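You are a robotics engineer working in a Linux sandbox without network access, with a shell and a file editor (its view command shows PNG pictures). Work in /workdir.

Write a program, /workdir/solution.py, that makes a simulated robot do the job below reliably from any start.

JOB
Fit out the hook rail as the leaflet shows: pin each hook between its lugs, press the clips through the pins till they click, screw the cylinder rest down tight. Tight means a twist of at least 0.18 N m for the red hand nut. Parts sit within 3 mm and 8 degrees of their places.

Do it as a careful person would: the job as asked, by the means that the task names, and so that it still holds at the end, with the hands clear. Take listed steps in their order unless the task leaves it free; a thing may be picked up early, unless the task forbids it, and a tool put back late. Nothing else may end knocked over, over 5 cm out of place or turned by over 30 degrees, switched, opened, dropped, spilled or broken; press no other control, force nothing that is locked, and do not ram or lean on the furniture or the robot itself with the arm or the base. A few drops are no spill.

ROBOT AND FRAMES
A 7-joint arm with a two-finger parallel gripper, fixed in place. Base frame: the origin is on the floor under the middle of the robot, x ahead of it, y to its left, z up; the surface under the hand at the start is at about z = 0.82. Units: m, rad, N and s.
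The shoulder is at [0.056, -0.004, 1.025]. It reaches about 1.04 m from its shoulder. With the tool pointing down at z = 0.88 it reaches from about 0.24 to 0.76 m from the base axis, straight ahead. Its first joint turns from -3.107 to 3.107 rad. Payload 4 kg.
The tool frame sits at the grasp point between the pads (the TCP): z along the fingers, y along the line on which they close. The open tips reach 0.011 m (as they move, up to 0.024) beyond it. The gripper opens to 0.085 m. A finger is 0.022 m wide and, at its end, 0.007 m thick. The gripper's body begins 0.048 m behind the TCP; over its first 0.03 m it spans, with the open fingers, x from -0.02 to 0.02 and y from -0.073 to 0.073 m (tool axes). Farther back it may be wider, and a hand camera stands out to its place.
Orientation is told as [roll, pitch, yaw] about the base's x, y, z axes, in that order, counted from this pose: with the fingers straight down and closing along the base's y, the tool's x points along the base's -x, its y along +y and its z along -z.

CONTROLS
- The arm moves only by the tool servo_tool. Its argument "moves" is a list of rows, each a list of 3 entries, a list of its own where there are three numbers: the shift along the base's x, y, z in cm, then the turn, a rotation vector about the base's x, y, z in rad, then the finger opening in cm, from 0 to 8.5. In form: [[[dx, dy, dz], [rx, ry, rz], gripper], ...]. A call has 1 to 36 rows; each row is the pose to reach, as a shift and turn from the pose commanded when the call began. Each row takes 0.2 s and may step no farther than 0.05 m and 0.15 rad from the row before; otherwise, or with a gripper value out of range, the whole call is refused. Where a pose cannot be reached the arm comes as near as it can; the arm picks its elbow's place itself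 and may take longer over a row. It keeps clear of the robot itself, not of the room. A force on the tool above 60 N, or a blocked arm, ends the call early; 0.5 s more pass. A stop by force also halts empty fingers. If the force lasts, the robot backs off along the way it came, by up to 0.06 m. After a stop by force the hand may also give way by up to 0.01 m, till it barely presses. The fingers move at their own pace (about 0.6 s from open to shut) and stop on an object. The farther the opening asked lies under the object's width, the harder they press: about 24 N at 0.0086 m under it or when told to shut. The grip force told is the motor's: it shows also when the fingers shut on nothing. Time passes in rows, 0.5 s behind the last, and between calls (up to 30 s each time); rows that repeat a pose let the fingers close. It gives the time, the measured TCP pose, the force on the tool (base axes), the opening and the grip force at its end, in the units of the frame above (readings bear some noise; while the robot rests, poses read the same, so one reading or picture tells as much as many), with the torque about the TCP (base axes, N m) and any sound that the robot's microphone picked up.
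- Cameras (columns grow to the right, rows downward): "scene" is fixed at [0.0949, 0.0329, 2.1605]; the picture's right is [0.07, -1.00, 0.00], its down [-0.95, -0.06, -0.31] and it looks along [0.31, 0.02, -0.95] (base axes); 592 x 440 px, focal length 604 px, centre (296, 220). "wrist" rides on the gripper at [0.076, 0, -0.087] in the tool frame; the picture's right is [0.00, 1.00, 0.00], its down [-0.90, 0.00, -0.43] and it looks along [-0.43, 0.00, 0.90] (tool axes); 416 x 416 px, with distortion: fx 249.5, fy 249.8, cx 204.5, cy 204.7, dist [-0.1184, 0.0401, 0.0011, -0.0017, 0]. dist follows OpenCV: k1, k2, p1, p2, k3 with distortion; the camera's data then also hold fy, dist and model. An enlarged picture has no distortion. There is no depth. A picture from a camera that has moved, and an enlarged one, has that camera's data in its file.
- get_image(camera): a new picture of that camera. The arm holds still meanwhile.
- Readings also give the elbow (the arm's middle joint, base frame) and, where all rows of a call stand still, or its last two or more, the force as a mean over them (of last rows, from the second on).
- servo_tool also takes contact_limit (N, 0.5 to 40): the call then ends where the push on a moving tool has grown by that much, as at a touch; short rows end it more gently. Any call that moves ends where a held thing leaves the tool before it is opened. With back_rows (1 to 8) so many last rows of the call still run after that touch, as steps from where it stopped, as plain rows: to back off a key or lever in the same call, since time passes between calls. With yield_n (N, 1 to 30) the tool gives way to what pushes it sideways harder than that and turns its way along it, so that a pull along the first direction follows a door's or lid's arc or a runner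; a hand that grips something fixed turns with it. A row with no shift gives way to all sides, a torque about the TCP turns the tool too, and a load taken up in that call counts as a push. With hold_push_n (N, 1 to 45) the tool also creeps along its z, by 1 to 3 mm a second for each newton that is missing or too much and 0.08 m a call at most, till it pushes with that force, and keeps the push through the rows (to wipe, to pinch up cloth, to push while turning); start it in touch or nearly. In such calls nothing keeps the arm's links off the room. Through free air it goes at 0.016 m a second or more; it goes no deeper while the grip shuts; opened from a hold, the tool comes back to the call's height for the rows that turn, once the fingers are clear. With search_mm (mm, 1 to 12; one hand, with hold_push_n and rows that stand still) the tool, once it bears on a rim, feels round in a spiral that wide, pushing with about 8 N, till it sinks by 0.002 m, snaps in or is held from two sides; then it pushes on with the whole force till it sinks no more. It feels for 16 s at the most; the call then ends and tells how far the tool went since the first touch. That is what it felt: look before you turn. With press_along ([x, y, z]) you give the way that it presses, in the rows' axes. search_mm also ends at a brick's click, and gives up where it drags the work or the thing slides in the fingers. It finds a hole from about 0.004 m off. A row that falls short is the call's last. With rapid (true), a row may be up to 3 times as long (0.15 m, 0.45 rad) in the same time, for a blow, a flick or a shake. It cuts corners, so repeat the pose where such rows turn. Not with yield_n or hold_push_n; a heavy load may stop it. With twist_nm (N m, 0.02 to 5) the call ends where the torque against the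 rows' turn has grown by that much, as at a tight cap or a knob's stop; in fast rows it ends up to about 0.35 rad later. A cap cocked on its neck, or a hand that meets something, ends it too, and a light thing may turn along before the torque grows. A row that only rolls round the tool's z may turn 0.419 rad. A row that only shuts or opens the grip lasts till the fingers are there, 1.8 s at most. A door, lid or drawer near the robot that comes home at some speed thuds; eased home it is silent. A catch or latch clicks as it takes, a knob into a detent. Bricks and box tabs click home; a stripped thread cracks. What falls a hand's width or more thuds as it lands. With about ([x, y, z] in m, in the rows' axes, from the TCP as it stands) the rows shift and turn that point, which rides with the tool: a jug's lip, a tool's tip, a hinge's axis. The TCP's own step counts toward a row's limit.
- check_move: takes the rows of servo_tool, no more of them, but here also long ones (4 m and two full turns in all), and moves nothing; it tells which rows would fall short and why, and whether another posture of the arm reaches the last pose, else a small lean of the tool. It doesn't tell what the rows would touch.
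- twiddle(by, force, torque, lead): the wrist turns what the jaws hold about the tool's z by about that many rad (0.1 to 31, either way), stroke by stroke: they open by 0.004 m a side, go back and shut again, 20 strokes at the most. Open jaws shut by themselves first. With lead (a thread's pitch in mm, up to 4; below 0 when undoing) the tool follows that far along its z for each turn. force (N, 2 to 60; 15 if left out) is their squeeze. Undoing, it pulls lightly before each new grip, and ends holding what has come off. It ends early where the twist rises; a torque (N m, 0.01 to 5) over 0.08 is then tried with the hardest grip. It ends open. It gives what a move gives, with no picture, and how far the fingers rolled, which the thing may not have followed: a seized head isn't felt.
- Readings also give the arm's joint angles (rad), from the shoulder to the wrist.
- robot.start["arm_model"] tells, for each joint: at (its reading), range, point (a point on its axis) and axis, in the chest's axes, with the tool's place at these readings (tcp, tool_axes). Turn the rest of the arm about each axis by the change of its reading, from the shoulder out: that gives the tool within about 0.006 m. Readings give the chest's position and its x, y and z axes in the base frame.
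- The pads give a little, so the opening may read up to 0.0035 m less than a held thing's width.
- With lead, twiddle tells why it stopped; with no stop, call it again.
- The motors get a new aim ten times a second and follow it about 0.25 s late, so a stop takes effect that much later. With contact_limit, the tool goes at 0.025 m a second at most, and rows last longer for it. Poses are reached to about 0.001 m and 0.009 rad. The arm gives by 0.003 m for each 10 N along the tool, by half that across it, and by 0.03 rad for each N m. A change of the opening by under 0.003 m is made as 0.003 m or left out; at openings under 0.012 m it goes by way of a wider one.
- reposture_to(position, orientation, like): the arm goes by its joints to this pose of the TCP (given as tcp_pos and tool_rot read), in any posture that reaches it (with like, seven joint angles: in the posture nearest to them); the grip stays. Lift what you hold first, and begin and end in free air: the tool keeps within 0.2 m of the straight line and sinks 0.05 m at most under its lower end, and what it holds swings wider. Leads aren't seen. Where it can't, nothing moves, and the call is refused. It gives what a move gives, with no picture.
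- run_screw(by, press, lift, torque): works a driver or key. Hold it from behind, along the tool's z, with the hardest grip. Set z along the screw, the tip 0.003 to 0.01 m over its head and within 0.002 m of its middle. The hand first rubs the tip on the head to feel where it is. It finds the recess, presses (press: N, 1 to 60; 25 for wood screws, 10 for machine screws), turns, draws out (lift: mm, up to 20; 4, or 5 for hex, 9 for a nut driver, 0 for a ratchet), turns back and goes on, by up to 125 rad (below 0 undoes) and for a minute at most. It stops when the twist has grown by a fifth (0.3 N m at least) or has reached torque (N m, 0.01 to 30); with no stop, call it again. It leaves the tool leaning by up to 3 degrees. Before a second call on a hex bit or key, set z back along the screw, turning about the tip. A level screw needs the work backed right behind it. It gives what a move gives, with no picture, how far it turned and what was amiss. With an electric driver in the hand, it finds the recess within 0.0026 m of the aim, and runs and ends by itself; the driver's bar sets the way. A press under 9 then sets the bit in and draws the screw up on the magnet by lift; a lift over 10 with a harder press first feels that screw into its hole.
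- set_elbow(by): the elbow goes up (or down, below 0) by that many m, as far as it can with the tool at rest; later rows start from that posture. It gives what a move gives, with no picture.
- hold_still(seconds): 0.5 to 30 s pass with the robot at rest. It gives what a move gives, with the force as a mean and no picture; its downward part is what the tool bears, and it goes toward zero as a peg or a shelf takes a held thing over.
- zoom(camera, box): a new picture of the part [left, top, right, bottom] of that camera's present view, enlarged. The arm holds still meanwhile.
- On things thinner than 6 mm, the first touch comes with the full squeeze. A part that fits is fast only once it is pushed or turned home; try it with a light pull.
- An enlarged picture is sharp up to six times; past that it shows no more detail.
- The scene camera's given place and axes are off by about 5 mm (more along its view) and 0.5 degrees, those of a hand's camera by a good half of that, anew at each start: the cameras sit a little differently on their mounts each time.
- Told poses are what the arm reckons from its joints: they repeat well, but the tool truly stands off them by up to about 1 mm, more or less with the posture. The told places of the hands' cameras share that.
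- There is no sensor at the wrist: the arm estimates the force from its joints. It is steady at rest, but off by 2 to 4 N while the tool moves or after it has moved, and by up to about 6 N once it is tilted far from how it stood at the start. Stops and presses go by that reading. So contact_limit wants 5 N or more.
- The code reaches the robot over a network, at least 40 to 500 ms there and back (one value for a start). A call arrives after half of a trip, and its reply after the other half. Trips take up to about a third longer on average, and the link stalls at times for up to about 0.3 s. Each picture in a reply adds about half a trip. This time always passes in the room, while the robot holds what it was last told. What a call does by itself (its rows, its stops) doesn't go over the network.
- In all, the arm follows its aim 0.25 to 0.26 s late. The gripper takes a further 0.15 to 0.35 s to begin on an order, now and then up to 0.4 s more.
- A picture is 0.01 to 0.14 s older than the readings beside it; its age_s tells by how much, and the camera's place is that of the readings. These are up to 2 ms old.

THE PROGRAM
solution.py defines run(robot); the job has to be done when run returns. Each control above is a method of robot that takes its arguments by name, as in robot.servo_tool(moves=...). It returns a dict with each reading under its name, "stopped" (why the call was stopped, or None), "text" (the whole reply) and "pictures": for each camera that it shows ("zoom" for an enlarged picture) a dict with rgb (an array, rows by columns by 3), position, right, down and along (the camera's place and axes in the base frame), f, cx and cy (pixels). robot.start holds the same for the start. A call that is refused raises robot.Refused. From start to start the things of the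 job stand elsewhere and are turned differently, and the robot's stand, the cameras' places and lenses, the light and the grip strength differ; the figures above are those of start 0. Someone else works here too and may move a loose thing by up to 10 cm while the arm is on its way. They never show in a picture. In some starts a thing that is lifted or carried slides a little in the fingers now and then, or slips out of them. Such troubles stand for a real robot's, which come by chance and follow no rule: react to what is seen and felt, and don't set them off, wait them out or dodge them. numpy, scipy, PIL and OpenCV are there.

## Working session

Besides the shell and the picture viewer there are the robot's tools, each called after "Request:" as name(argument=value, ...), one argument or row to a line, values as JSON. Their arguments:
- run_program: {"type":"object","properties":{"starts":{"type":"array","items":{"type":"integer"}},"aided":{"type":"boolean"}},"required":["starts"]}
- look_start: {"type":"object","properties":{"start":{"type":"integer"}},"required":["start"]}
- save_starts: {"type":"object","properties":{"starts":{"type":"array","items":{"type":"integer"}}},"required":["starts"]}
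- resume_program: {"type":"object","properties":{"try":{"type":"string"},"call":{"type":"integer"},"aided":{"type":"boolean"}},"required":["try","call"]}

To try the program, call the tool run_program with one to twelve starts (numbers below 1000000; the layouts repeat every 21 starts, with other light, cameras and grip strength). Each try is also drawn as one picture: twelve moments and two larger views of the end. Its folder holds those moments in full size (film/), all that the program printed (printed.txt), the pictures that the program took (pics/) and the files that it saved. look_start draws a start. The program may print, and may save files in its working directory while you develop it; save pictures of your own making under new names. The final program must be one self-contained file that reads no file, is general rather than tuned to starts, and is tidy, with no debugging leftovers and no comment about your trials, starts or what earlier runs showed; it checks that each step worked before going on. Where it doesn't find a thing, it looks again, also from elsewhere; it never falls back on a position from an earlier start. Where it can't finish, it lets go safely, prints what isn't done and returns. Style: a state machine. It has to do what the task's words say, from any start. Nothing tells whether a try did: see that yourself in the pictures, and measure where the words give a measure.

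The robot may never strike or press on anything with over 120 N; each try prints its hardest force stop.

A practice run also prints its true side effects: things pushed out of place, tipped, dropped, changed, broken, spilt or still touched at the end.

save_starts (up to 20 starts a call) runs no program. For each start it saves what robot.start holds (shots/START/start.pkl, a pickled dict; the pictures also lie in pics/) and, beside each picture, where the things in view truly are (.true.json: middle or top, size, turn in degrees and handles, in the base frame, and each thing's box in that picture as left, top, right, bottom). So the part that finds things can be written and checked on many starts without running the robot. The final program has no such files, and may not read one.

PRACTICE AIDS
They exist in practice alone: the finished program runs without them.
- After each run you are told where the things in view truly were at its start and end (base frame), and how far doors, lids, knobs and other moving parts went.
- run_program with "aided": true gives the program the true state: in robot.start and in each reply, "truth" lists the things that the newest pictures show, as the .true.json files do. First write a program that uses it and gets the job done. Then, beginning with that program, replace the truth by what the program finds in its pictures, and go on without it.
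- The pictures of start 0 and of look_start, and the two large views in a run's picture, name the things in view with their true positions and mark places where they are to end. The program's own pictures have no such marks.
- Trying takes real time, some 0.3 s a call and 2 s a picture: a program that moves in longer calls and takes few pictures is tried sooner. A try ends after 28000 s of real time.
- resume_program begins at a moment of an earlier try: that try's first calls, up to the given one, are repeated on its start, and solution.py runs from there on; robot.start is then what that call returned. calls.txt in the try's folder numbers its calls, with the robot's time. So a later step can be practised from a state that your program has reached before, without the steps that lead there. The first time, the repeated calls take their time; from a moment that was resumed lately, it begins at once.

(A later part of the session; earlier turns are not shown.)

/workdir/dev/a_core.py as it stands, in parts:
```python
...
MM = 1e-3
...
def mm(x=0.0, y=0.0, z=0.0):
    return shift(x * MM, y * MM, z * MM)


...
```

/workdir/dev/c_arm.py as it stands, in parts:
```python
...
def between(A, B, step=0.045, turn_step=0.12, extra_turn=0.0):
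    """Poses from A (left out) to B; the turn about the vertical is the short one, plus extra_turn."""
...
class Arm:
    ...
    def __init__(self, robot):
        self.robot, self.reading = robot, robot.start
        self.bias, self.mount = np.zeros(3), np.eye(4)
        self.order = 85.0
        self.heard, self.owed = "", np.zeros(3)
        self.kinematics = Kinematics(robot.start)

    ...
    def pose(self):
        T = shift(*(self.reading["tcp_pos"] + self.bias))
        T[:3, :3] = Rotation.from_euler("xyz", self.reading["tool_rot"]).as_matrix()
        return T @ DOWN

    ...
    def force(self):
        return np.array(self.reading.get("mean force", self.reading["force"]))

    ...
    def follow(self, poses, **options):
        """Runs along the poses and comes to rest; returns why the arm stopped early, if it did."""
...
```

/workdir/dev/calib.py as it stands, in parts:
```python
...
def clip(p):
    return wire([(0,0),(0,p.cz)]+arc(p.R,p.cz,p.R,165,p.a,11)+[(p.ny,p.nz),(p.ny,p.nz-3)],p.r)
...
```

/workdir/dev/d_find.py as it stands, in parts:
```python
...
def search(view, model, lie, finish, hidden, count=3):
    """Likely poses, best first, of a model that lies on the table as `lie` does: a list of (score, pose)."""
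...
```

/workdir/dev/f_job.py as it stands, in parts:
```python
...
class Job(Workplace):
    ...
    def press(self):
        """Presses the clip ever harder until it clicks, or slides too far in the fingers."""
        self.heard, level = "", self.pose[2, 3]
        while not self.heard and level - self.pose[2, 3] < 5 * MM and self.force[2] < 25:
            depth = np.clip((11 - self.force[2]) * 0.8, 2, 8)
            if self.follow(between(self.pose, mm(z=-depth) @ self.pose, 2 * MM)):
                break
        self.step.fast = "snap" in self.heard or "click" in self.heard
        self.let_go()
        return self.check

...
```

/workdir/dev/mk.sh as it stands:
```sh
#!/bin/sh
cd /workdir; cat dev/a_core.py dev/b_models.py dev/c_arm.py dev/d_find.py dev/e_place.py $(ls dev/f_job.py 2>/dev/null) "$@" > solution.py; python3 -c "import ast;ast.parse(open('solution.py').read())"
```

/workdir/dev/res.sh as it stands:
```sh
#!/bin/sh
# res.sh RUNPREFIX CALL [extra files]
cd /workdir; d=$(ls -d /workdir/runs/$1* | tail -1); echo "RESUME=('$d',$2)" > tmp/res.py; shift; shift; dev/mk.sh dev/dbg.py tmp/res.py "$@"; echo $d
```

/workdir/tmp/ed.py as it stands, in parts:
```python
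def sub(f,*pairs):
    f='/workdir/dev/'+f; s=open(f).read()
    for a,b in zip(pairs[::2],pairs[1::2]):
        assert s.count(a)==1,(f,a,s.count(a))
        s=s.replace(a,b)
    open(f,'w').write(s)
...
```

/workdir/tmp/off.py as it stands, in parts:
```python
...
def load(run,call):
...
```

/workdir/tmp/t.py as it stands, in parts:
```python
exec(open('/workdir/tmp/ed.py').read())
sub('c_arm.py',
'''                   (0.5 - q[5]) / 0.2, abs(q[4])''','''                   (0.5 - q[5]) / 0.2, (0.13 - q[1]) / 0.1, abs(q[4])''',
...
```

```bash
cd /workdir; cat dev/e_place.py; cat dev/dbg.py; cat tmp/ed.py tmp/lg.sh tmp/off.py tmp/show.py
```

```text
# ---------------------------------------------------------------- the workplace

FLAT = spread(4, 4, 1, 0.2, 0.2, 3)
SEEN = 0.42


def angle_between(a, b):
    return np.arccos(np.clip(unit(a) @ unit(b), -1, 1))


class Workplace(Arm):
    """The arm together with what it knows of the table: where things are, and how to get about among them."""

    def __init__(self, robot):
        super().__init__(robot)
        flip = turn(Z * np.pi)
        self.rail, self.leaflet = Thing("hook rail", RAIL, STEEL), Thing("leaflet", LEAFLET, PAPER)
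        self.blocks = [Thing("hook block", HOOK_BLOCK, WOOD), Thing("pin block", PIN_BLOCK, WOOD)]
        pockets = [mm(x, 0, 20.6) @ way for x in POCKETS for way in (np.eye(4), flip)]
        cradles = [mm(x, 0, 22.8) @ turn(Z * way * DEG) @ mm(-20.4) for x in CRADLES for way in (90, -90)]
        slots = [mm(55, y, 7.9) @ way @ mm(y=-3) for y in SLOTS for way in (np.eye(4), flip)]

        def on_either_side(height):
            return [mm(z=height) @ turn(Y * side * 90 * DEG) for side in (1, -1)]

        self.hooks = [Thing(name, shape, None, [mm(z=13), *on_either_side(6)], 1, self.blocks[0], pockets)
                      for name, shape in (("cylinder hook", CYLINDER_HOOK), ("hose hook", HOSE_HOOK))]
        self.pins = [Thing(f"{side} pin", PIN, None, [mm(z=7) @ turn(Y * 2.5 * DEG), mm(z=HEAD_LENGTH) @ turn(Y * -90 * DEG)],
                           2, self.blocks[1], cradles)
                     for side in ("left", "right")]
        self.clips = [Thing(f"{side} clip", CLIP, None, on_either_side(1.2), 0, self.blocks[1], slots) for side in ("left", "right")]
        self.rest, self.nut = Thing("cylinder rest", REST, STEEL), Thing("hand nut", NUT, RED)
        self.loose = [*self.blocks, self.rest, self.nut, *self.hooks, *self.clips, *self.pins]
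        self.held, self.hold = None, None

    def around(self, *but):
        return [t for t in [self.rail, self.leaflet, *self.loose] if t.pose is not None and t is not self.held and t not in but]

    def solids(self, point, *but):
        """What may hide a point from the camera."""
        near = [t for t in self.around(self.leaflet, *but) if np.linalg.norm(t.centre - point) < t.shape.model.radius + 0.1]
        carried = [(self.held.shape.model, self.pose @ self.hold)] if self.held not in (None, *but) else []
        return [(t.shape.model, t.pose) for t in near] + carried

    # ------------------------------------------------------------ getting about

    def room(self, obstacles, T, floor=None):
        """How far the hand, and what it holds, keep from everything at a tool pose."""
        room = obstacles.clearance(hand_shape(round(self.opening)), T, floor)
        return min(room, obstacles.clearance(self.held.shape, T @ self.hold, floor)) if self.held else room

    def route(self, goal):
        """Legs to a pose: straight, or else up, across and down; None if there is no way.

        Long legs pass above the height of all loose things, since someone may have moved them. A leg is a pose
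        and whether the wrist may turn the long way round to it.
        """
        start, obstacles = self.pose, Obstacles(self.around())
        leave, arrive = (min(self.room(obstacles, T) - 1 * MM, 6 * MM) for T in (start, goal))
        most = max(1, self.kinematics.strain(start) + 0.1, self.kinematics.strain(goal) + 0.1)
        tops = [apply(t.pose, t.shape.model.points)[:, 2].max() if t.pose is not None else TABLE + t.shape.model.radius * 2
                for t in self.loose if not t.fitted and t is not self.held and t not in self.blocks]
        floor = min(max([TABLE + 25 * MM, *tops]), TABLE + 0.1)

        def free(A, B, margin, floor=None, turning=False):
            poses = between(A, B, 12 * MM, 0.08, self.extra_turn(A, B, goal) if turning else 0.0)
            return (all(self.kinematics.strain(T) < most for T in poses[::3])
                    and all(self.room(obstacles, T, floor) > margin for T in poses))

        def gate(T, level, margin, wide):
            """A pose in the open, at a level or above, from which the way to T is free."""
            ways = self.kinematics.bearing(T[:3, 3]) + np.array([180, 135, -135, 90, -90, 45, -45, 0]) * DEG
            for distance, way in [(0, 0), *product((0.02, 0.045, 0.08, 0.13), ways)]:
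                P = shift(distance * np.cos(way), distance * np.sin(way), max(level - T[2, 3], 0)) @ T
                if self.kinematics.strain(P) < most and self.room(obstacles, P, floor) > wide + 1 * MM and free(P, T, margin):
                    return P
            return None

        def upright(T, radius):
            return shift(*(unit(T[:3, 3] * (1, 1, 0)) * radius + Z * T[2, 3])) @ turn(Z * twist(T @ DOWN)) @ DOWN

        near = np.linalg.norm(offset(start, goal) / spread(60, 60, 60, 30, 30, 30)) < 1 and not self.extra_turn(start, goal)
        if free(start, goal, min(leave, arrive)) if near else free(start, goal, 12 * MM, floor, True):
            return [(goal, not near)]
        for wide, level in product((12 * MM, 5 * MM), min(start[2, 3], goal[2, 3]) + np.arange(0.02, 0.36, 0.025)):
            A = gate(start, level, leave, wide)
            B = None if A is None else gate(goal, level, arrive, wide)
            if B is None:
                continue
            for across in [[(B, True)]] + [[(upright(A, r), False), (upright(B, r), True), (B, False)] for r in (0.54, 0.62, 0.47)]:
                if all(free(P, Q, wide, floor, turning) for (P, _), (Q, turning) in zip([(A, False)] + across, across)):
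                    return [(A, False), *across, (goal, False)]
        return None

    def travel(self, goal, legs=None):
        legs = legs or self.route(goal)
        if legs is None:
            raise Trouble("there is no free way for the hand")
        for k, (T, turning) in enumerate(legs, 1):
            if abs(self.reading["joint angles"][2]) > 0.9:
                self.call("set_elbow", by=0.4)
            if np.linalg.norm(offset(self.pose, T) / spread(1.5, 1.5, 1.5, 1, 1, 1)) > 1 or (turning and len(legs) > 1):
                self.move(T, 0.03 if k == len(legs) > 1 else 0.045, goal if turning else None)

    def stand_at(self, poses):
        """Goes with open fingers to the first of the poses that is free and within reach; tells if there was one."""
        obstacles = Obstacles(self.around())
        fine = (T for T in poses if self.kinematics.strain(T) < 1 and abs(self.kinematics.joints(T)[6]) < 2.9
                and obstacles.clearance(hand_shape(85), T) > 12 * MM)
        for T in islice(fine, 6):
            legs = self.route(T)
            if legs:
                self.travel(T, legs)
                if self.order < 85:
                    self.grip(85)
                return True
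        return False

    def look_down_on(self, point, slant=0.0):
        """A picture of the table round a point, from high above."""
        point = np.r_[point[:2], TABLE]
        if self.stand_at(looking_at(point, self.kinematics.bearing(point) + side * DEG, slant + lean * DEG, distance)
                         for lean in (0, -12, 12, -24, 24) for side in (0, 60, -60) for distance in (0.42, 0.36, 0.31)):
            return self.view(point, 0.17)
        return None

    def look_at(self, points, side, lean, half, thing, distance=0.21, unlike=()):
        """A close picture of points of a thing, from about the given side and lean and unlike other views."""
        centre = (points.min(0) + points.max(0)) / 2
        solids = self.solids(centre, thing)

        def sight(side, lean):
            return np.array([np.cos(side) * np.sin(lean), np.sin(side) * np.sin(lean), np.cos(lean)])

        options = []
        for s in side + np.arange(12) * 30 * DEG:
            for slope in np.array([0, 25, 45]) * DEG:
                eye = centre + sight(s, slope) * distance
                hidden = np.any([m.hides(apply(inv(T), eye), apply(inv(T), points)) for m, T in solids] + [0 * points[:, 0]], 0)
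                cost = 2 * hidden.mean() + angle_between(sight(s, slope), sight(side, lean)) + 0.1 * abs(wrap(s - side))
                cost += 2 * any(angle_between(eye - centre, v.eye - centre) < 35 * DEG for v in unlike)
                for farther in (0, 0.06):
                    T = looking_at(centre, s, slope, distance + farther)
                    options.append((cost + 4 * farther + 0.6 * self.kinematics.strain(T), T))
        if not self.stand_at(T for _, T in sorted(options, key=lambda option: option[0])):
            raise Trouble(f"there is no place from which to look at the {thing.name}")
        return self.view(centre, half)

    # ------------------------------------------------------------ the rail, and the camera on its mount

    def see_pads(self):
        """Finds roughly how the camera sits on its mount, from the pads of the open fingers."""
        self.grip(85)
        views = [self.view(apply(self.pose, np.array([2, side * 45.5, -6]) * MM), 24 * MM) for side in (-1, 1)]
        for view in views:
            view.occluders = []
        fit = Fit(views, OPEN_PADS, views[0].tool, covariance(spread(3, 3, 3, 0.4, 0.4, 0.4), CAMERA), starts=300)
        if fit.quality < SEEN:
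            raise Trouble("the fingers were not made out in the picture")
        self.mount = inv(CAMERA) @ inv(fit.pose) @ views[0].pose
        return fit

    def see_rail(self, view):
        """Looks for the rail, with its front to the robot, and for the leaflet behind it."""
        for _, guess in search(view, RAIL.model, np.eye(4), STEEL, covered(view, []), 4):
            if guess[:2, 1] @ guess[:2, 3] > 0:
                fit = max((Fit([view], RAIL.model, guess @ mm(x), spread(12, 4, 1, 0.1, 0.1, 1.5), starts=60)
                           for x in range(-60, 61, 20)), key=lambda f: f.quality)
                if fit.quality > 0.55:
                    self.rail.pose = fit.pose
                    break
        else:
            return False
        for _, guess in search(view, LEAFLET.model, np.eye(4), PAPER, covered(view, [(RAIL.model, self.rail.pose)])):
            if guess[:2, 1] @ self.rail.pose[:2, 1] > 0.8:
                fit = Fit([view], LEAFLET.model, guess, spread(20, 8, 1, 0.3, 0.1, 2.5))
                if fit.quality > 0.55:
                    self.leaflet.pose = fit.pose
                    return True
        return False

    def measure_rail(self, pads):
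        """Looks at the rail from all round, and solves for its pose together with the camera's mount."""
        sightings = []
        for x, side, lean, distance, half in [(0, 90, 0, 0.36, 0.18), (-1, 180, 45, 0.2, 0.06), (-1, 60, 0, 0.2, 0.06),
                                              (1, 120, 25, 0.2, 0.06), (1, 0, 45, 0.2, 0.06), (0, -60, 45, 0.22, 0.07)]:
            spot = apply(self.rail.pose, np.array([[x * LUG_CENTRE, 0, PIN_LEVEL]]) * MM)
            view = self.look_at(spot, heading(self.rail.pose) + side * DEG, lean * DEG, half, self.rail, distance)
            frame = inv(self.rail.pose) @ shift(*spot[0])
            fit = Fit([view], RAIL.model, self.rail.pose, covariance(spread(2, 2, 2.5, 0.6, 0.6, 0.6), frame))
            if fit.quality > SEEN:
                sightings.append((view, fit))
        if len(sightings) < 4:
            raise Trouble("the rail was not made out from close by")
        slack = covariance(spread(0.2, 0.2, 0.2, 0.02, 0.02, 0.02))

        def misfit(d):
            mount, rail = self.mount @ nudge(d[:6]), self.rail.pose @ nudge(d[6:])
            pairs = [(fit, inv(view.pose) @ fit.pose, inv(view.told @ mount) @ rail) for view, fit in sightings]
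            pairs.append((pads, inv(CAMERA @ self.mount), inv(CAMERA @ mount)))
            return np.concatenate([np.linalg.solve(np.linalg.cholesky(fit.covariance + slack), offset(seen, due))
                                   for fit, seen, due in pairs])

        d = least_squares(misfit, np.zeros(12), x_scale=MM, loss="soft_l1", f_scale=2).x
        self.mount, self.rail.pose = self.mount @ nudge(d[:6]), self.rail.pose @ nudge(d[6:])

    # ------------------------------------------------------------ the loose things

    def review(self, view, wanted=None):
        """Checks the loose things in a picture from above, and looks in it for those that are missing."""
        for thing in self.loose:
            if thing.fitted:
                continue
            if thing.pose is not None and self.gone(view, thing):
                for other in self.loose:
                    if other.holder is thing and not other.fitted and self.at_home(other):
                        other.lose()
                thing.lose()
            if thing.pose is None:
                thing.pose = self.spot(view, thing, thing is wanted)

    def at_home(self, thing):
        return thing.pose is not None and thing.holder is not None and thing.holder.pose is not None and any(
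            np.linalg.norm(offset(thing.holder.pose @ home, thing.pose)[:3]) < 6 * MM for home in thing.homes)

    def gone(self, view, thing):
        """Whether the picture shows the place of a thing, and the thing is not there."""
        points = apply(thing.pose, thing.shape.model.points)
        if self.at_home(thing) or view.inside(view.project(points), 8).mean() < 0.7:
            return False
        fit = Fit([view], thing.shape.model, thing.pose, FLAT / 3, self.solids(thing.centre, thing), 10, 1)
        return fit.count > 15 and fit.quality < (0.3 if thing.shape is PIN else SEEN)

    def spot(self, view, thing, thorough):
        """Where a picture from above seems to show a thing, if anywhere."""
        model, holder, rod = thing.shape.model, thing.holder, thing.shape is PIN
        homes = [holder.pose @ home for home in thing.homes] if holder and holder.pose is not None else []
        rivals = [t.centre for t in self.around(thing) if t.shape is thing.shape or (thing in self.hooks and t in self.hooks)]

        def new(T):
            centre = apply(T, model.centre)
            return (all(np.linalg.norm(centre - c) > (12 * MM if rod else 25 * MM) for c in rivals)
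                    and all(np.linalg.norm(offset(miss, T) / spread(8, 8, 12, 60, 60, 60)) > 1 for miss in thing.misses)
                    and view.inside(view.project(centre), 10) and 0.25 < np.linalg.norm(centre[:2]) < 1)

        def best(guesses, sigma, least):
            fits = [(score, Fit([view], model, T, sigma, self.solids(T[:3, 3], thing), 30, 2)) for score, T in guesses if new(T)]
            fits = [(fit.quality + score / 2, fit.pose) for score, fit in fits if fit.quality > least]
            return max(fits, key=lambda pair: pair[0])[1] if fits else None

        pose = best([(0, T) for T in homes], FLAT / 3, 0.56 if rod else 0)
        if pose is None and (thorough or rod or not holder):
            hidden = covered(view, [(t.shape.model, t.pose) for t in self.around(*self.blocks, thing)])
            found = [g for lie in thing.lies for g in search(view, model, lie, thing.finish, hidden, 4)]
            found = [(score, next((H for H in homes if np.linalg.norm(offset(H, T) / spread(9, 9, 40, 30, 30, 15)) < 1), T))
                     for score, T in found if score > (0.55 if thorough else 0.72)]
            pose = best(found, FLAT, SEEN if thorough or not rod else 0.5)
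        return pose

    def stations(self):
        """Points over which the camera covers the table round the rail."""
        spots = [(0, -70), (-290, -60), (290, -60), (0, -270), (-290, -270), (290, -270), (330, 170), (-330, 170),
                 (-540, -100), (540, -100)]
        return [apply(self.rail.pose, np.array([x, y, 0]) * MM) for x, y in spots]

    def inspect(self, thing):
        """Measures a thing from two sides, starting from where it is thought to be; tells whether it was there."""
        model, views = thing.shape.model, []
        first = heading(thing.pose) + np.pi
        second = min((first + k * np.pi / 2 for k in (-1, 1)), key=lambda s: abs(wrap(s - self.kinematics.bearing(thing.centre))))
        for side, lean, least in ((first, 45 * DEG, SEEN - 0.05), (second, 25 * DEG, SEEN)):
            points = apply(thing.pose, model.points[np.linspace(0, len(model.points) - 1, 30).astype(int)])
            views.append(self.look_at(points, side, lean, model.radius + 9 * MM, thing, unlike=views))
            if thing in self.hooks and self.tell_hooks_apart(thing, views) is not thing:
                return False
            if not self.refit(thing, views, spread(3, 3, 4, 3, 4, 4), least):
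                return False
        return True

    def tell_hooks_apart(self, thing, views):
        """Which hook is at the place of one, since they look alike from above; puts a mix-up right."""
        others, sigma = self.solids(thing.centre, *self.hooks), spread(3, 3, 4, 3, 4, 4)
        fits = [(Fit(views, hook.shape.model, thing.pose @ turn(way), covariance(sigma, shift(*hook.shape.model.centre)), others), hook)
                for hook in self.hooks if hook is thing or not hook.fitted for way in (0 * Z, np.pi * Z)]
        fit, hook = max(fits, key=lambda pair: pair[0].quality)
        if fit.quality < 0.55:
            return None
        thing.pose = hook.pose
        hook.pose = fit.pose
        return hook

    def refit(self, thing, views, sigma, least=SEEN):
        """Fits a thing anew to the views; a pin may be rolled any way round."""
        model, others = thing.shape.model, self.solids(thing.centre, thing)
        middle = shift(*(model.centre * (X if thing.shape is PIN else 1)))
        fit = Fit(views, model, thing.pose, covariance(sigma, middle), others)
        if thing.shape is PIN and sigma[3] > 2 * DEG:
            rolls = [Fit(views, model, fit.pose @ turn(X * roll * DEG), covariance(spread(1.5, 1.5, 2, 10, 3, 2), middle), others, 40, 2)
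                     for roll in range(0, 360, 30)]
            fit = Fit(views, model, max(rolls, key=lambda f: f.quality).pose, covariance(spread(1, 1, 1, 6, 2, 2), middle), others)
        if fit.quality > least:
            thing.pose = fit.pose
        return fit.quality > least

    def still_there(self, thing):
        """A last look before a grasp; tells whether the thing is where it was, and sets its pose right."""
        model = thing.shape.model
        view = self.view(thing.centre, model.radius + 9 * MM)
        if not self.refit(thing, [view], spread(0.5, 0.5, 0.4, 0.7, 0.7, 0.7)):
            return False
        level = inv(thing.pose) @ shift(*thing.centre)
        here, moved_ = (Fit([view], model, thing.pose, covariance(sigma, level), self.solids(thing.centre, thing))
                        for sigma in (spread(0.3, 0.3, 0.3, 0.3, 0.3, 0.3), spread(6, 6, 0.3, 0.3, 0.3, 8)))
        return moved_.quality < here.quality + 0.1

    def locate(self, thing):
        """Finds a thing for certain: where it was, else near there, else anywhere on the table."""
        spots = self.stations()
        near = thing.centre if thing.pose is not None else thing.last_seen
        if near is None and thing.holder is not None and thing.holder.pose is not None:
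            near = thing.holder.centre
        if near is not None:
            spots = [near] + sorted(spots, key=lambda s: np.linalg.norm(s - near))
        thing.misses = []
        for slant, spot in [(0.0, s) for s in spots] + [(-30 * DEG, s) for s in spots[:5]]:
            for _ in range(4):
                view = self.look_down_on(spot, slant)
                if view:
                    self.review(view, thing)
                guess = thing.pose
                if guess is None:
                    break
                if self.inspect(thing):
                    thing.misses = []
                    return
                thing.misses.append(guess)
                if thing.pose is not None and np.linalg.norm(offset(guess, thing.pose)[:3]) < 25 * MM:
                    thing.lose()
        raise Trouble(f"the {thing.name} was not found")

# ======== dev only
import time,pickle,sys,os,warnings
warnings.filterwarnings("ignore",message="Gimbal")
np.set_printoptions(precision=2,suppress=True,linewidth=200); U=spread(1,1,1,1,1,1)
import signal
_T0=time.time()
def _alarm(*a): raise SystemError('watchdog alarm')
try: signal.signal(signal.SIGALRM,_alarm); signal.alarm(3300)
except Exception as e: print('no alarm',e)
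_LOG=open('log.txt','w',buffering=1); _N=[0]; _ARM=[None]; _FITS=[]; _VIEWS=[]
def note(*a): print(f"[{_N[0]}]",*a,file=_LOG)
def fmt(T): return np.r_[T[:3,3]*1000,Rotation.from_matrix(T[:3,:3]).as_euler('xyz',degrees=True)].round(2)
_NAMES={id(v.model):k for k,v in list(globals().items()) if isinstance(v,Shape)}; _NAMES[id(OPEN_PADS)]='PADS'
_fi=Fit.__init__
def _f(self,views,model,guess,prior,*a,**k):
    _fi(self,views,model,guess,prior,*a,**k); n=_NAMES.get(id(model)); _FITS.append(([v.n for v in views],n,guess,self.pose,self.quality))
    if sys._getframe(1).f_code.co_name not in ('<listcomp>','<genexpr>','spot','gone','tell_hooks_apart','measure_rail') and (not a or len(a)<3):
        note('  fit',n,[v.n for v in views],round(self.quality,2),self.count,'d',offset(guess,self.pose)/U)
Fit.__init__=_f
_vw=Arm.view
def _v(self,*a):
    _N[0]+=1; v=_vw(self,*a); v.n=_N[0]; v.opening=self.opening; _VIEWS.append(v); _ARM[0]=self; return v
Arm.view=_v
_cl=Arm.call
def _c(self,name,**k):
    if time.time()-_T0>3000 or _N[0]>2500: raise SystemError('watchdog')
    _N[0]+=1; q0=np.array(self.reading['joint angles']); s=_cl(self,name,**k); r=self.reading
    if name=='set_elbow' or (s and 'out of reach' in s): note('  joints',q0,'->',np.array(r['joint angles']),'model',self.kinematics.joints(self.pose))
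    ex={q:r[q] for q in r if q not in ('t','tcp_pos','tool_rot','force','torque','opening','finger_force','joint angles','elbow','chest position','chest axes','text','pictures','stopped','truth','mean force') and 'joints allow' not in q and 'stopped in' not in q}
    if s or ex or name=='twiddle' or np.linalg.norm(self.force)>5: note('  call',name,{q:x for q,x in k.items() if q!='moves'},'stop:',s and s.replace('the force on the tool changed by as much as was asked','touch').replace('stopped in ',''),ex,'F',self.force,'M',np.array(r['torque']),'w',round(self.opening,1))
    return s
Arm.call=_c
_tv=Workplace.travel
def _t(self,goal,legs=None):
    _tv(self,goal,legs); q=np.array(self.reading['joint angles']); e=self.kinematics.joints(goal)
    if abs(q[2])>1.3: note('  swivel q',q,'model',e)
Workplace.travel=_t
def dump():
    pickle.dump(dict(views=[{k:x for k,x in v.__dict__.items() if k not in('tone','occluders')} for v in _VIEWS],fits=_FITS),open('data.pkl','wb'))

_SN={}
def _snap(j,name):
    th=[j.rail,j.leaflet,*j.loose]
    _SN.setdefault(_N[0],pickle.dumps(dict(state=name,things=[(t.pose,t.last_seen,t.fitted) for t in th],fast=[s.fast for s in j.steps],step=j.steps.index(j.step) if j.step else None,held=j.held is not None,
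       reading={k:j.reading[k] for k in ('tcp_pos','tool_rot','opening','joint angles')},grasp=j.grasp and j.grasp.__dict__,goal=j.goal and j.goal.__dict__,rest={k:getattr(j,k) for k in 'owed bias mount order hold back gap attempts setbacks surveyed'.split()})))
    pickle.dump(_SN,open('snaps.pkl','wb'))
def _wrap(name):
    f=getattr(Job,name)
    def g(self,*a,**k):
        t=time.time(); p=self.step.part if self.step else None
        note('==',name,p.name if p else '','t',round(self.reading['t'])); _snap(self,name)
        try: r=f(self,*a,**k)
        except Trouble as e: note('!! TROUBLE',e); raise
        if name=='judge': note('  seat miss',offset(self.seat(self.step).pose,p.pose)/U if np.linalg.norm(offset(self.seat(self.step).pose,p.pose)[:3])<.05 else fmt(p.pose),'fitted',p.fitted)
        if name=='survey': note('  mount',offset(np.eye(4),self.mount)/U,'rail',fmt(self.rail.pose),'missing',[t.name for t in self.loose if t.pose is None])
        return r
    g.__name__=name; setattr(Job,name,g)
for _n in 'survey find check judge pick carry set_down press tighten recover put_aside finish'.split(): _wrap(_n)
_bg=Job.best_grasp
def _b(self,pose,goals,*a,**k):
    t=time.time(); r=_bg(self,pose,goals,*a,**k)
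    if r and not a: note('  grasp',r[0].args,'gap',round(r[1]),'slant',round(slant_of(self.part.pose@r[0].tool)/DEG),round(time.time()-t,1),'s')
    return r
Job.best_grasp=_b
_gi=Grasp.__init__
def _g(self,*a,**k): _gi(self,*a,**k); self.args=[np.round(x,1).tolist() for x in a]+list(k.items())
Grasp.__init__=_g
_cr=Job.creep
def _c2(self,end,*a):
    r=_cr(self,end,*a)
    if self.held and self.goal and sys._getframe(1).f_code.co_name=='set_down' and a[0] in (5,10): note('  part vs goal',offset(self.goal.pose,self.pose@self.hold)/U)
    return r
Job.creep=_c2
_sh=Job.see_hold
def _s(self):
    h=self.hold; v=_sh(self); c=shift(*apply(h,self.grasp.point)); note('  hold change (tool axes)',offset(c,self.hold@inv(h)@c)/U,'w',round(self.opening,1),'grip',self.reading['finger_force'],'q',round(max(f[4] for f in _FITS[-16:]),2)); return v
Job.see_hold=_s
_cg=Job.choose_goal
def _cg2(self,e):
    o=self.goal; r=_cg(self,e)
    if r and not self.goal.final: note('  goal cost',self.goal.cost)
    return r
Job.choose_goal=_cg2
_run=run
def run(robot):
    try:
        if 'RESUME' in globals():
            d=pickle.loads(pickle.load(open(RESUME[0]+'/snaps.pkl','rb'))[RESUME[1]]); j=Job(robot); j.__dict__.update(d['rest']); _N[0]=RESUME[1]
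            for t,(t.pose,t.last_seen,t.fitted) in zip([j.rail,j.leaflet,*j.loose],d['things']): pass
            for s,s.fast in zip(j.steps,d['fast']): pass
            j.step=j.steps[d['step']] if d['step'] is not None else None; j.held=j.part if d['held'] else None
            for k,C in (('grasp',Grasp),('goal',Goal)):
                if d[k]: o=C.__new__(C); o.__dict__.update(d[k]); setattr(j,k,o)
            if j.step and j.part.pose is not None: j.goals=j.list_goals()
            first=[getattr(j,d['state'])]; real=j.survey; j.survey=lambda: first.pop() if first else real
            if 'EXPERIMENT' in globals(): EXPERIMENT(j)
            else: j.run()
        else: _run(robot)
    finally: dump()
def sub(f,*pairs):
    f='/workdir/dev/'+f; s=open(f).read()
    for a,b in zip(pairs[::2],pairs[1::2]):
        assert s.count(a)==1,(f,a,s.count(a))
        s=s.replace(a,b)
    open(f,'w').write(s)
def cut(f,a,b,new):
    f='/workdir/dev/'+f; s=open(f).read(); assert s.count(a)==1,(a,s.count(a)); i=s.index(a); j=s.index(b,i) if b else len(s); open(f,'w').write(s[:i]+new+s[j:])
#!/bin/sh
# lg.sh RUN FROM TO [width]
d=$(ls -d /workdir/runs/$1 | tail -1); head -3000 $d/log.txt | grep -v "${V:-  fit \|== judge\|== check\|== set_down\|== carry\|== pick\|== recover}" | awk -F'[][]' -v a=$2 -v b=$3 '$2>=a && $2<=b' | sed 's/  */ /g; s/(tool axes) //; s/call servo_tool //; s/contact_limit/cl/; s/stop: None {} //; s/np.float64//g; s/ M \[[^]]*\]//' | cut -c1-${4:-130}
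# offline: j=load(run,call)
exec(open('/workdir/tmp/plan0.py').read())
def load(run,call):
    d0=sorted(glob.glob(f'/workdir/runs/{run}*'))[-1]; n=int(d0.split('start')[-1])
    j=job(n if os.path.exists(f'/workdir/shots/{n}') else n%21); d=pickle.loads(pickle.load(open(d0+'/snaps.pkl','rb'))[call]); j.__dict__.update(d['rest'])
    for t,(t.pose,t.last_seen,t.fitted) in zip([j.rail,j.leaflet,*j.loose],d['things']): pass
    for s,s.fast in zip(j.steps,d['fast']): pass
    j.step=j.steps[d['step']] if d['step'] is not None else None; j.held=j.part if d['held'] else None
    for k,C in (('grasp',Grasp),('goal',Goal)):
        if d[k]: o=C.__new__(C); o.__dict__.update(d[k]); setattr(j,k,o)
    if 'reading' in d: j.reading=d['reading']
    else:
        v=[v for v in pickle.load(open(d0+'/data.pkl','rb'))['views'] if v['n']<=call][-1]; T=v['tool']; j.bias=np.zeros(3)
        j.reading={'tcp_pos':T[:3,3],'tool_rot':Rotation.from_matrix((T@DOWN)[:3,:3]).as_euler('xyz'),'opening':v['opening']*MM,'joint angles':j.kinematics.joints(T)}
    if j.step and j.part.pose is not None: j.goals=j.list_goals()
    return j
# usage: show.py nc scale run n1 n2- ... run n...   (suffix '-' = no overlay)
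exec(open('/workdir/dev/tools.py').read())
ims=[]
for a in sys.argv[3:]:
    if '_' in a:
        D=pickle.load(open(f'/workdir/runs/{a}/data.pkl','rb')); V={v['n']:v for v in D['views']}; continue
    n=min(V,key=lambda k:abs(k-int(a.rstrip('-')))); fs=[f for f in D['fits'] if n in f[0] and f[1] not in (None,'PADS')]
    fs=[f for f in fs if f[0]==fs[-1][0] and f[1]==fs[-1][1]] if a[-1]!='-' else []
    fs=[max(fs,key=lambda f:f[4])] if len(fs)==16 else fs[-1:]
    ims.append(draw(revive(V[n]),[(globals()[f[1]].model,f[3]) for f in fs],float(sys.argv[2]),f'{n} '+' '.join(f'{f[1]} {f[4]:.2f}' for f in fs),gap=5))
sheet(ims,int(sys.argv[1]))
```

```bash
cd /workdir; cat > tmp/e.py <<'EOF'
exec(open('/workdir/tmp/ed.py').read())
sub('f_job.py','''        while not self.heard and level - self.pose[2, 3] < 5 * MM and self.force[2] < 25:
            depth = np.clip((11 - self.force[2]) * 0.8, 2, 8)
            if self.follow(between(self.pose, mm(z=-depth) @ self.pose, 2 * MM)):
                break
''','''        for _ in range(12):
            depth = np.clip((11 - self.force[2]) * 0.8, 2, 8)
            stopped = self.follow(between(self.pose, mm(z=-depth) @ self.pose, 2 * MM))
            if stopped or self.heard or level - self.pose[2, 3] > 5 * MM or self.force[2] > 22:
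                break
''')
EOF
python3 tmp/e.py; dev/res.sh 027_start3 133 tmp/x.py; tmp/lg.sh '027_start3*' 85 165 170
```

```text
/workdir/runs/027_start3
[85] hold change [-0.78 -0.16 0.71 -0.13 -0.54 -0.28] w 21.6 grip 34.3 q 0.71
[91] hold change [-0.02 0.03 0.03 -0.47 -0.03 0.02] w 21.6 grip 33.5 q 0.81
[96] {'cl': 10} stop: row 17: touch {} F [0.7 0.1 0.9] w 21.6
[96] part vs goal [-31.2 -0.78 -0.24 -0.1 0.25 0.01]
[97] !! TROUBLE the left pin stuck 31 mm before its seat
[99] hold change [-0.04 0. 0.12 0.03 1.13 -0.26] w 21.6 grip 34.0 q 0.82
[99] goal cost 10
[105] hold change [-0.62 0.04 0.61 -0.07 3.76 0.23] w 21.6 grip 33.9 q 0.72
[105] goal cost 10
[108] part vs goal [ 0.13 -0.37 -1.83 -0.22 -0.09 0.23]
[117] seat miss [ 458.47 -103.75 826.49 0.16 1.97 30.15] fitted False
[117] grasp [[-4.9, 0.0, 0.0], 22.0, 1.0, 0, 0, -3, 10, 4.5] gap 34 slant 1 0.2 s
[126] hold change [-2.23 0.05 1.93 0.02 -0.58 -0.31] w 21.6 grip 33.7 q 0.7
[133] hold change [ 0.23 -0.04 -0.38 -0.21 0.26 -0.06] w 21.6 grip 34.5 q 0.83
[136] {'cl': 10} stop: row 17: touch {} F [-1.3 -2.2 -0.4] w 21.6
[136] part vs goal [-30.46 -0.35 -0.35 0.17 0.32 0.37]
[137] !! TROUBLE the left pin stuck 30 mm before its seat
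[139] hold change [ 0.14 -0.01 -0.12 -0.18 0.35 0.06] w 21.6 grip 33.4 q 0.83
[140] hold change [ 0.15 -0. -0.16 0.15 0.06 -0.02] w 21.6 grip 33.4 q 0.82
[147] {'cl': 10} stop: row 18: touch {} F [-0.3 2. 0.6] w 21.6
[147] part vs goal [-31.08 -0.44 0.25 0.31 0.55 0.16]
[148] !! TROUBLE the left pin stuck 31 mm before its seat
[150] hold change [ 0.02 0.02 -0.01 0.06 0.38 0.04] w 21.6 grip 34.0 q 0.82
[152] hold change [ 0.04 -0.01 -0. 0.15 -0. -0.02] w 21.6 grip 33.8 q 0.83
[157] {'cl': 10} F [ 5.39 9.43 -1.76] w 21.6
[157] part vs goal [ 1.04 -0.23 -0.83 0.39 0.36 0.15]
```

Request:
resume_program(
  try="runs/027_start3",
  call=133,
  aided=true,
)

```text
start 3: the program crashed; ended at 297 s after 4 calls; force stops 0; side effects: hr pin0 is still touched; picture: runs/028_start3/film.png
truly, at the start (base frame, m): cylinder hook middle [0.511, 0.427, 0.873], turned -53.0 degrees; clevis pin middle [0.67, -0.085, 0.845], turned -30.0 degrees; hose hook middle [0.473, 0.48, 0.865], turned -53.0 degrees; clevis pin middle [0.642, -0.132, 0.845], turned -30.0 degrees; cylinder rest middle [0.475, 0.164, 0.828], turned 45.0 degrees; hitch clip middle [0.602, -0.173, 0.852], turned -120.0 degrees; hitch clip middle [0.651, -0.201, 0.852], turned -120.0 degrees; red hand nut middle [0.683, 0.179, 0.83], turned -61.0 degrees; pin block middle [0.645, -0.134, 0.832], turned -120.0 degrees
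truly, at the end (base frame, m): cylinder hook middle [0.616, 0.291, 0.931], turned -90.0 degrees; clevis pin middle [0.625, 0.333, 0.902], turned -90.0 degrees; clevis pin middle [0.642, -0.132, 0.845], turned -30.0 degrees; cylinder rest middle [0.475, 0.164, 0.828], turned 45.0 degrees; hitch clip middle [0.602, -0.173, 0.852], turned -120.0 degrees; hitch clip middle [0.651, -0.201, 0.852], turned -120.0 degrees; red hand nut middle [0.683, 0.179, 0.83], turned -61.0 degrees; hook block middle [0.498, 0.458, 0.829], turned -53.0 degrees; leaflet middle [0.857, 0.228, 0.953], turned -92.0 degrees
0 0 touch False [-11.5  -0.3  -0.1   0.1  -0.1   0. ] F [ 0.3  2.2 -1.8] 21.6 294
Traceback (most recent call last):
  File "solution.py", line 1687, in run
    if 'EXPERIMENT' in globals(): EXPERIMENT(j)
                                  ~~~~~~~~~~^^^
  File "solution.py", line 1708, in EXPERIMENT
    j.creep(start,25,3); j.see_hold(); tool=inv(j.hold); start=goal.before(goal.run)@tool
                         ~~~~~~~~~~^^
  File "solution.py", line 1667, in _s
    h=self.hold; v=_sh(self); c=shift(*apply(h,self.grasp.point)); note('  hold change (tool axes)',offset(c,self.hold@inv(h)@c)/U,'w',round(self.opening,1),'grip',self.reading['finger_force'],'q',round(max(f[4] for f in _FITS[-16:]),2)); return v
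                   ~~~^^^^^^
  File "solution.py", line 1395, in see_hold
    view = self.view(apply(self.pose @ self.hold, model.centre), model.radius + 16 * MM)
  File "solution.py", line 1613, in _v
    _N[0]+=1; v=_vw(self,*a); v.n=_N[0]; v.opening=self.opening; _VIEWS.append(v); _ARM[0]=self; return v
                ~~~^^^^^^^^^
  File "solution.py", line 651, in view
    lens = self.robot.start["pictures"]["wrist"]
           ~~~~~~~~~~~~~~~~~~~~~~~~~~~~^^^^^^^^^
KeyError: 'wrist'
```

```bash
cd /workdir; ls runs/027_start3 runs/027_start3/pics | head -20; cat runs/027_start3/pics/000_wrist.json; ls shots
```

```text
runs/027_start3:
calls.txt
data.pkl
film
film.png
log.txt
pics
printed.txt
snaps.pkl
solution.py

runs/027_start3/pics:
000_scene.json
000_scene.png
000_wrist.json
000_wrist.png
006_zoom.json
006_zoom.png
007_zoom.json
007_zoom.png
{"position": [0.281, -0.1146, 1.2356], "right": [-0.0006, 1.0, 0.0009], "down": [0.9026, 0.0002, 0.4303], "along": [0.4303, 0.001, -0.9026], "f": 249.5, "cx": 204.5, "cy": 204.7, "fy": 249.8, "dist": [-0.1184, 0.0401, 0.0011, -0.0017, 0], "model": "radial", "age_s": 0.045}0
1
10
11
12
13
14
15
16
17
18
19
2
3
4
5
6
7
8
9
```

```bash
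cd /workdir; cat > tmp/e.py <<'EOF'
exec(open('/workdir/tmp/ed.py').read())
sub('c_arm.py','''        self.robot, self.reading = robot, robot.start
''','''        self.robot, self.reading = robot, robot.start
        self.lens = robot.start["pictures"]["wrist"]
''','''        lens = self.robot.start["pictures"]["wrist"]
''','''        lens = self.lens
''')
sub('dbg.py','''            d=pickle.loads(pickle.load(open(RESUME[0]''','''            import json; robot.start['pictures']['wrist']=dict(json.load(open(RESUME[0]+'/pics/000_wrist.json')),rgb=cv2.imread(RESUME[0]+'/pics/000_wrist.png'))
            d=pickle.loads(pickle.load(open(RESUME[0]''')
EOF
python3 tmp/e.py; dev/res.sh 027_start3 133 tmp/x.py
```

```text
/workdir/runs/027_start3
```

Request:
resume_program(
  try="runs/027_start3",
  call=133,
  aided=true,
)

```text
start 3: the program ran to its end; ended at 440 s after 59 calls; force stops 0; side effects: hr pin0 is still touched; picture: runs/029_start3/film.png
truly, at the start (base frame, m): cylinder hook middle [0.511, 0.427, 0.873], turned -53.0 degrees; clevis pin middle [0.67, -0.085, 0.845], turned -30.0 degrees; hose hook middle [0.473, 0.48, 0.865], turned -53.0 degrees; clevis pin middle [0.642, -0.132, 0.845], turned -30.0 degrees; cylinder rest middle [0.475, 0.164, 0.828], turned 45.0 degrees; hitch clip middle [0.602, -0.173, 0.852], turned -120.0 degrees; hitch clip middle [0.651, -0.201, 0.852], turned -120.0 degrees; red hand nut middle [0.683, 0.179, 0.83], turned -61.0 degrees; pin block middle [0.645, -0.134, 0.832], turned -120.0 degrees
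truly, at the end (base frame, m): cylinder hook middle [0.616, 0.291, 0.931], turned -90.0 degrees; clevis pin middle [0.624, 0.333, 0.902], turned -90.0 degrees; clevis pin middle [0.642, -0.132, 0.845], turned -30.0 degrees; cylinder rest middle [0.475, 0.164, 0.828], turned 45.0 degrees; hitch clip middle [0.602, -0.173, 0.852], turned -120.0 degrees; hitch clip middle [0.651, -0.201, 0.852], turned -120.0 degrees; red hand nut middle [0.683, 0.179, 0.83], turned -61.0 degrees; hook block middle [0.498, 0.458, 0.829], turned -53.0 degrees; leaflet middle [0.857, 0.228, 0.953], turned -92.0 degrees
0 0 touch True [-30.5  -0.4   0.3   0.1   0.3   0.7] F [ 0.1  0.2 -0.4] 21.6 305
   wiggle None [-23.8   1.   -0.8   0.1  -0.1   0.1] F [-0.5 -3.   1.9] 21.6 311
-1 -0.5 touch True [-31.2  -0.5  -0.1  -0.    0.4   0.1] F [1.1 0.5 0.7] 21.6 322
   wiggle None [-23.7   0.   -1.2  -0.1  -0.   -0.1] F [ 1.3 -1.1  0.5] 22.1 328
1 -0.5 touch False [-12.5   0.8  -0.2   0.   -0.   -0.3] F [1.9 0.3 0.8] 22.1 340
0 -1.5 touch False [-12.2   0.1  -1.7   0.1  -0.1   0. ] F [-0.1  0.   2.3] 22.1 351
0 1.5 touch True [-26.8   0.2   1.2  -0.3   0.7   0.1] F [-0.6  0.3 -0.6] 21.6 362
   wiggle None [-18.9   0.8  -0.1  -0.2   0.3  -0.4] F [ 0.3 -4.   1.5] 22.1 368
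-1 -0.5 touch True [-30.6  -0.2  -0.8   0.1   0.1   0.4] F [0.6 0.8 1.3] 21.6 381
   search None [ 1.1  0.1 -0.8  2.1  0.4  0.5] F [-6.2  1.2  0.3] 21.6 401
     ['the tool went since the first touch: [-0.0006, -0.0002, 0.0002]']
1 -0.5 touch False [-12.    1.   -0.8   0.1   0.1   0.1] F [-1.9 -1.7  1. ] 21.6 419
0 -1.5 touch False [-11.6   0.1  -1.2   0.2   0.3   0.1] F [2.4 0.6 1.2] 21.6 436
```

```bash
cd /workdir; for d in runs/025_start0 runs/025_start8 runs/026_* runs/027_*; do echo "--- $d"; head -1500 $d/log.txt | grep -v "  fit " | python3 -c "
import sys,re
part=''
for l in sys.stdin:
    m=re.search(r'== \w+ (.*) t \d+',l)
    if m: part=m.group(1)
    if 'hold change' in l:
        v=[float(x) for x in re.search(r'\[([-\d. e]+)\] w',l).group(1).split()]
        if max(map(abs,v[:3]))>2.5 or max(map(abs,v[3:]))>5: print(part,re.sub(' +',' ',l.strip())[:130])
    if 'left the tool' in l or 'TROUBLE' in l: print(part,re.sub(' +',' ',l.strip())[:130])
" | head -22; done
```

```text
--- runs/025_start0
left pin [104] !! TROUBLE the arm did not get there (out of reach)
left clip [137] !! TROUBLE the arm stopped (stopped in row 18: the force on the tool changed by as much as was asked; the commanded pose now
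left clip [147] !! TROUBLE the arm stopped (stopped in row 20: the force on the tool changed by as much as was asked; the commanded pose now
left clip [154] !! TROUBLE the arm stopped (stopped in row 19: the force on the tool changed by as much as was asked; the commanded pose now
left clip [164] !! TROUBLE the arm stopped (stopped in row 19: the force on the tool changed by as much as was asked; the commanded pose now
left clip [174] !! TROUBLE the arm stopped (stopped in row 19: the force on the tool changed by as much as was asked; the commanded pose now
left clip [183] !! TROUBLE the arm stopped (stopped in row 20: the force on the tool changed by as much as was asked; the commanded pose now
left clip [196] !! TROUBLE the arm did not get there (out of reach)
hose hook [232] !! TROUBLE the arm stopped (stopped in row 25: the force on the tool changed by as much as was asked; the commanded pose now
hose hook [239] !! TROUBLE the arm stopped (stopped in row 23: the force on the tool changed by as much as was asked; the commanded pose now
hose hook [247] !! TROUBLE the arm stopped (stopped in row 24: the force on the tool changed by as much as was asked; the commanded pose now
hose hook [255] !! TROUBLE the arm stopped (stopped in row 24: the force on the tool changed by as much as was asked; the commanded pose now
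--- runs/025_start8
left pin [90] !! TROUBLE there is no free way for the hand
left pin [91] !! TROUBLE there is no free way for the hand
left pin [92] !! TROUBLE there is no free way for the hand
left pin [93] !! TROUBLE there is no free way for the hand
left pin [94] !! TROUBLE there is no free way for the hand
left pin [95] !! TROUBLE there is no free way for the hand
left pin [96] !! TROUBLE there is no free way for the hand
left pin [97] !! TROUBLE there is no free way for the hand
left pin [98] !! TROUBLE there is no free way for the hand
left pin [99] !! TROUBLE there is no free way for the hand
left pin [100] !! TROUBLE there is no free way for the hand
left pin [101] !! TROUBLE there is no free way for the hand
--- runs/026_start0
--- runs/026_start8
cylinder hook [59] !! TROUBLE the arm did not get there (it fell short)
cylinder hook [60] hold change (tool axes) [-0.87 0.64 3.52 1.39 0.24 0.6 ] w 12.0 grip 32.2
cylinder hook [62] hold change (tool axes) [-0.64 -0.31 4.04 0.28 0.66 0.87] w 12.0 grip 31.6
cylinder hook [68] hold change (tool axes) [-0.9 -0.4 6.93 0.36 3.14 -0.23] w 12.0 grip 31.6
cylinder hook [96] hold change (tool axes) [-2.27 -0. 5.93 0.08 1.76 0.17] w 12.0 grip 31.7
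left pin [163] hold change (tool axes) [ 0.8 2.83 0.03 -1.18 -0.59 3.55] w 17.7 grip 31.9
left pin [213] call servo_tool {'contact_limit': 15} stop: row 6: the held thing left the tool {} F [1.4 0.1 0.5] M [ 0.04 0.08 -0.08] w 0.
left pin [213] !! TROUBLE the arm stopped (stopped in row 6: the held thing left the tool)
left pin [222] !! TROUBLE there is no way to take the left pin
left pin [270] !! TROUBLE the left pin was not found
left pin [302] !! TROUBLE the left pin was not found
left pin [340] !! TROUBLE the left pin was not found
left pin [376] !! TROUBLE the left pin was not found
left pin [412] !! TROUBLE the left pin was not found
left pin [448] !! TROUBLE the left pin was not found
left pin [491] !! TROUBLE the arm did not get there (it fell short)
left pin [535] !! TROUBLE the arm did not get there (it fell short)
left pin [581] !! TROUBLE the arm did not get there (it fell short)
--- runs/027_start1
right pin [199] call servo_tool {'contact_limit': 15} stop: row 5: the held thing left the tool {} F [ 0.7 -0.3 -2.9] M [0.29 0.16 0.29] w 0
right pin [199] !! TROUBLE the arm stopped (stopped in row 5: the held thing left the tool)
cylinder rest [348] !! TROUBLE the cylinder rest stuck 7 mm before its seat
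cylinder rest [350] hold change (tool axes) [ 0.48 0.02 5.63 -1.05 0.96 -0.08] w 3.6 grip 38.6 q 0.84
hand nut [385] call servo_tool {} stop: row 15: the held thing left the tool {} F [ 2.1 0.4 -2.1] M [0.05 0.46 0. ] w 0.0
hand nut [385] !! TROUBLE the arm did not get there (stopped in row 15: the held thing left the tool)
hand nut [428] !! TROUBLE the arm did not get there (it fell short)
hand nut [429] !! TROUBLE the arm did not get there (it fell short)
hand nut [430] !! TROUBLE the arm did not get there (it fell short)
hand nut [431] !! TROUBLE the arm did not get there (it fell short)
hand nut [432] !! TROUBLE the arm did not get there (it fell short)
hand nut [433] !! TROUBLE the arm did not get there (it fell short)
hand nut [434] !! TROUBLE the arm did not get there (it fell short)
hand nut [435] !! TROUBLE the arm did not get there (it fell short)
hand nut [436] !! TROUBLE the arm did not get there (it fell short)
hand nut [437] !! TROUBLE the arm did not get there (it fell short)
hand nut [438] !! TROUBLE the arm did not get there (it fell short)
hand nut [439] !! TROUBLE the arm did not get there (it fell short)
--- runs/027_start2
left pin [90] !! TROUBLE the left pin stuck 27 mm before its seat
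left clip [162] !! TROUBLE the arm did not get there (it fell short)
left clip [163] !! TROUBLE the arm did not get there (it fell short)
left clip [164] !! TROUBLE the arm did not get there (it fell short)
left clip [165] !! TROUBLE the arm did not get there (it fell short)
left clip [166] !! TROUBLE the arm did not get there (it fell short)
left clip [167] !! TROUBLE the arm did not get there (it fell short)
left clip [168] !! TROUBLE the arm did not get there (it fell short)
left clip [169] !! TROUBLE the arm did not get there (it fell short)
left clip [170] !! TROUBLE the arm did not get there (it fell short)
left clip [171] !! TROUBLE the arm did not get there (it fell short)
left clip [172] !! TROUBLE the arm did not get there (it fell short)
left clip [173] !! TROUBLE the arm did not get there (it fell short)
left clip [174] !! TROUBLE the arm did not get there (it fell short)
left clip [175] !! TROUBLE the arm did not get there (it fell short)
left clip [176] !! TROUBLE the arm did not get there (it fell short)
left clip [177] !! TROUBLE the arm did not get there (it fell short)
left clip [178] !! TROUBLE the arm did not get there (it fell short)
--- runs/027_start3
cylinder hook [54] hold change (tool axes) [-0.27 -0.22 13.62 -0. 1.02 -0.38] w 12.0 grip 34.0 q 0.9
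left pin [97] !! TROUBLE the left pin stuck 31 mm before its seat
left pin [137] !! TROUBLE the left pin stuck 30 mm before its seat
left pin [148] !! TROUBLE the left pin stuck 31 mm before its seat
hand nut [373] !! TROUBLE the hand nut is no longer where it was
hand nut [389] !! TROUBLE there is no way to take the hand nut
hand nut [400] !! TROUBLE there is no way to take the hand nut
hand nut [419] !! TROUBLE there is no way to take the hand nut
hand nut [430] !! TROUBLE there is no way to take the hand nut
hand nut [448] !! TROUBLE there is no way to take the hand nut
hand nut [459] !! TROUBLE there is no way to take the hand nut
hand nut [477] !! TROUBLE there is no way to take the hand nut
hand nut [488] !! TROUBLE there is no way to take the hand nut
hand nut [506] !! TROUBLE there is no way to take the hand nut
hand nut [517] !! TROUBLE there is no way to take the hand nut
hand nut [536] !! TROUBLE there is no way to take the hand nut
hand nut [545] !! TROUBLE the arm did not get there (it fell short)
hand nut [561] !! TROUBLE there is no way to take the hand nut
--- runs/027_start4
left pin [86] !! TROUBLE there is no way to take the left pin
right pin [290] !! TROUBLE the right pin stuck 31 mm before its seat
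cylinder rest [366] !! TROUBLE the cylinder rest is no longer where it was
--- runs/027_start5
--- runs/027_start8
left pin [76] !! TROUBLE there is no way to take the left pin
left pin [99] hold change (tool axes) [ 0.05 -0.03 3.44 -0.58 -3.09 -0.55] w 9.7 grip 31.7 q 0.58
left pin [180] call servo_tool {} stop: row 3: the held thing left the tool {} F [0.2 0.4 1. ] M [-0.02 0. 0.04] w 0.0
left pin [180] !! TROUBLE the arm did not get there (stopped in row 3: the held thing left the tool)
left pin [230] hold change (tool axes) [-2.08 -0.4 3.15 1.11 -1.56 -0.42] w 21.6 grip 32.1 q 0.62
left pin [233] call servo_tool {} stop: row 8: the held thing left the tool {'heard': 'thud'} F [ 0.9 -0.6 -0.4] M [ 0.17 0.09 -0.01] w 0.0
left pin [233] !! TROUBLE the arm did not get there (stopped in row 8: the held thing left the tool)
left pin [324] hold change (tool axes) [-2.47 -0.11 2.66 -0.26 -1.07 0.67] w 22.1 grip 30.8 q 0.72
```

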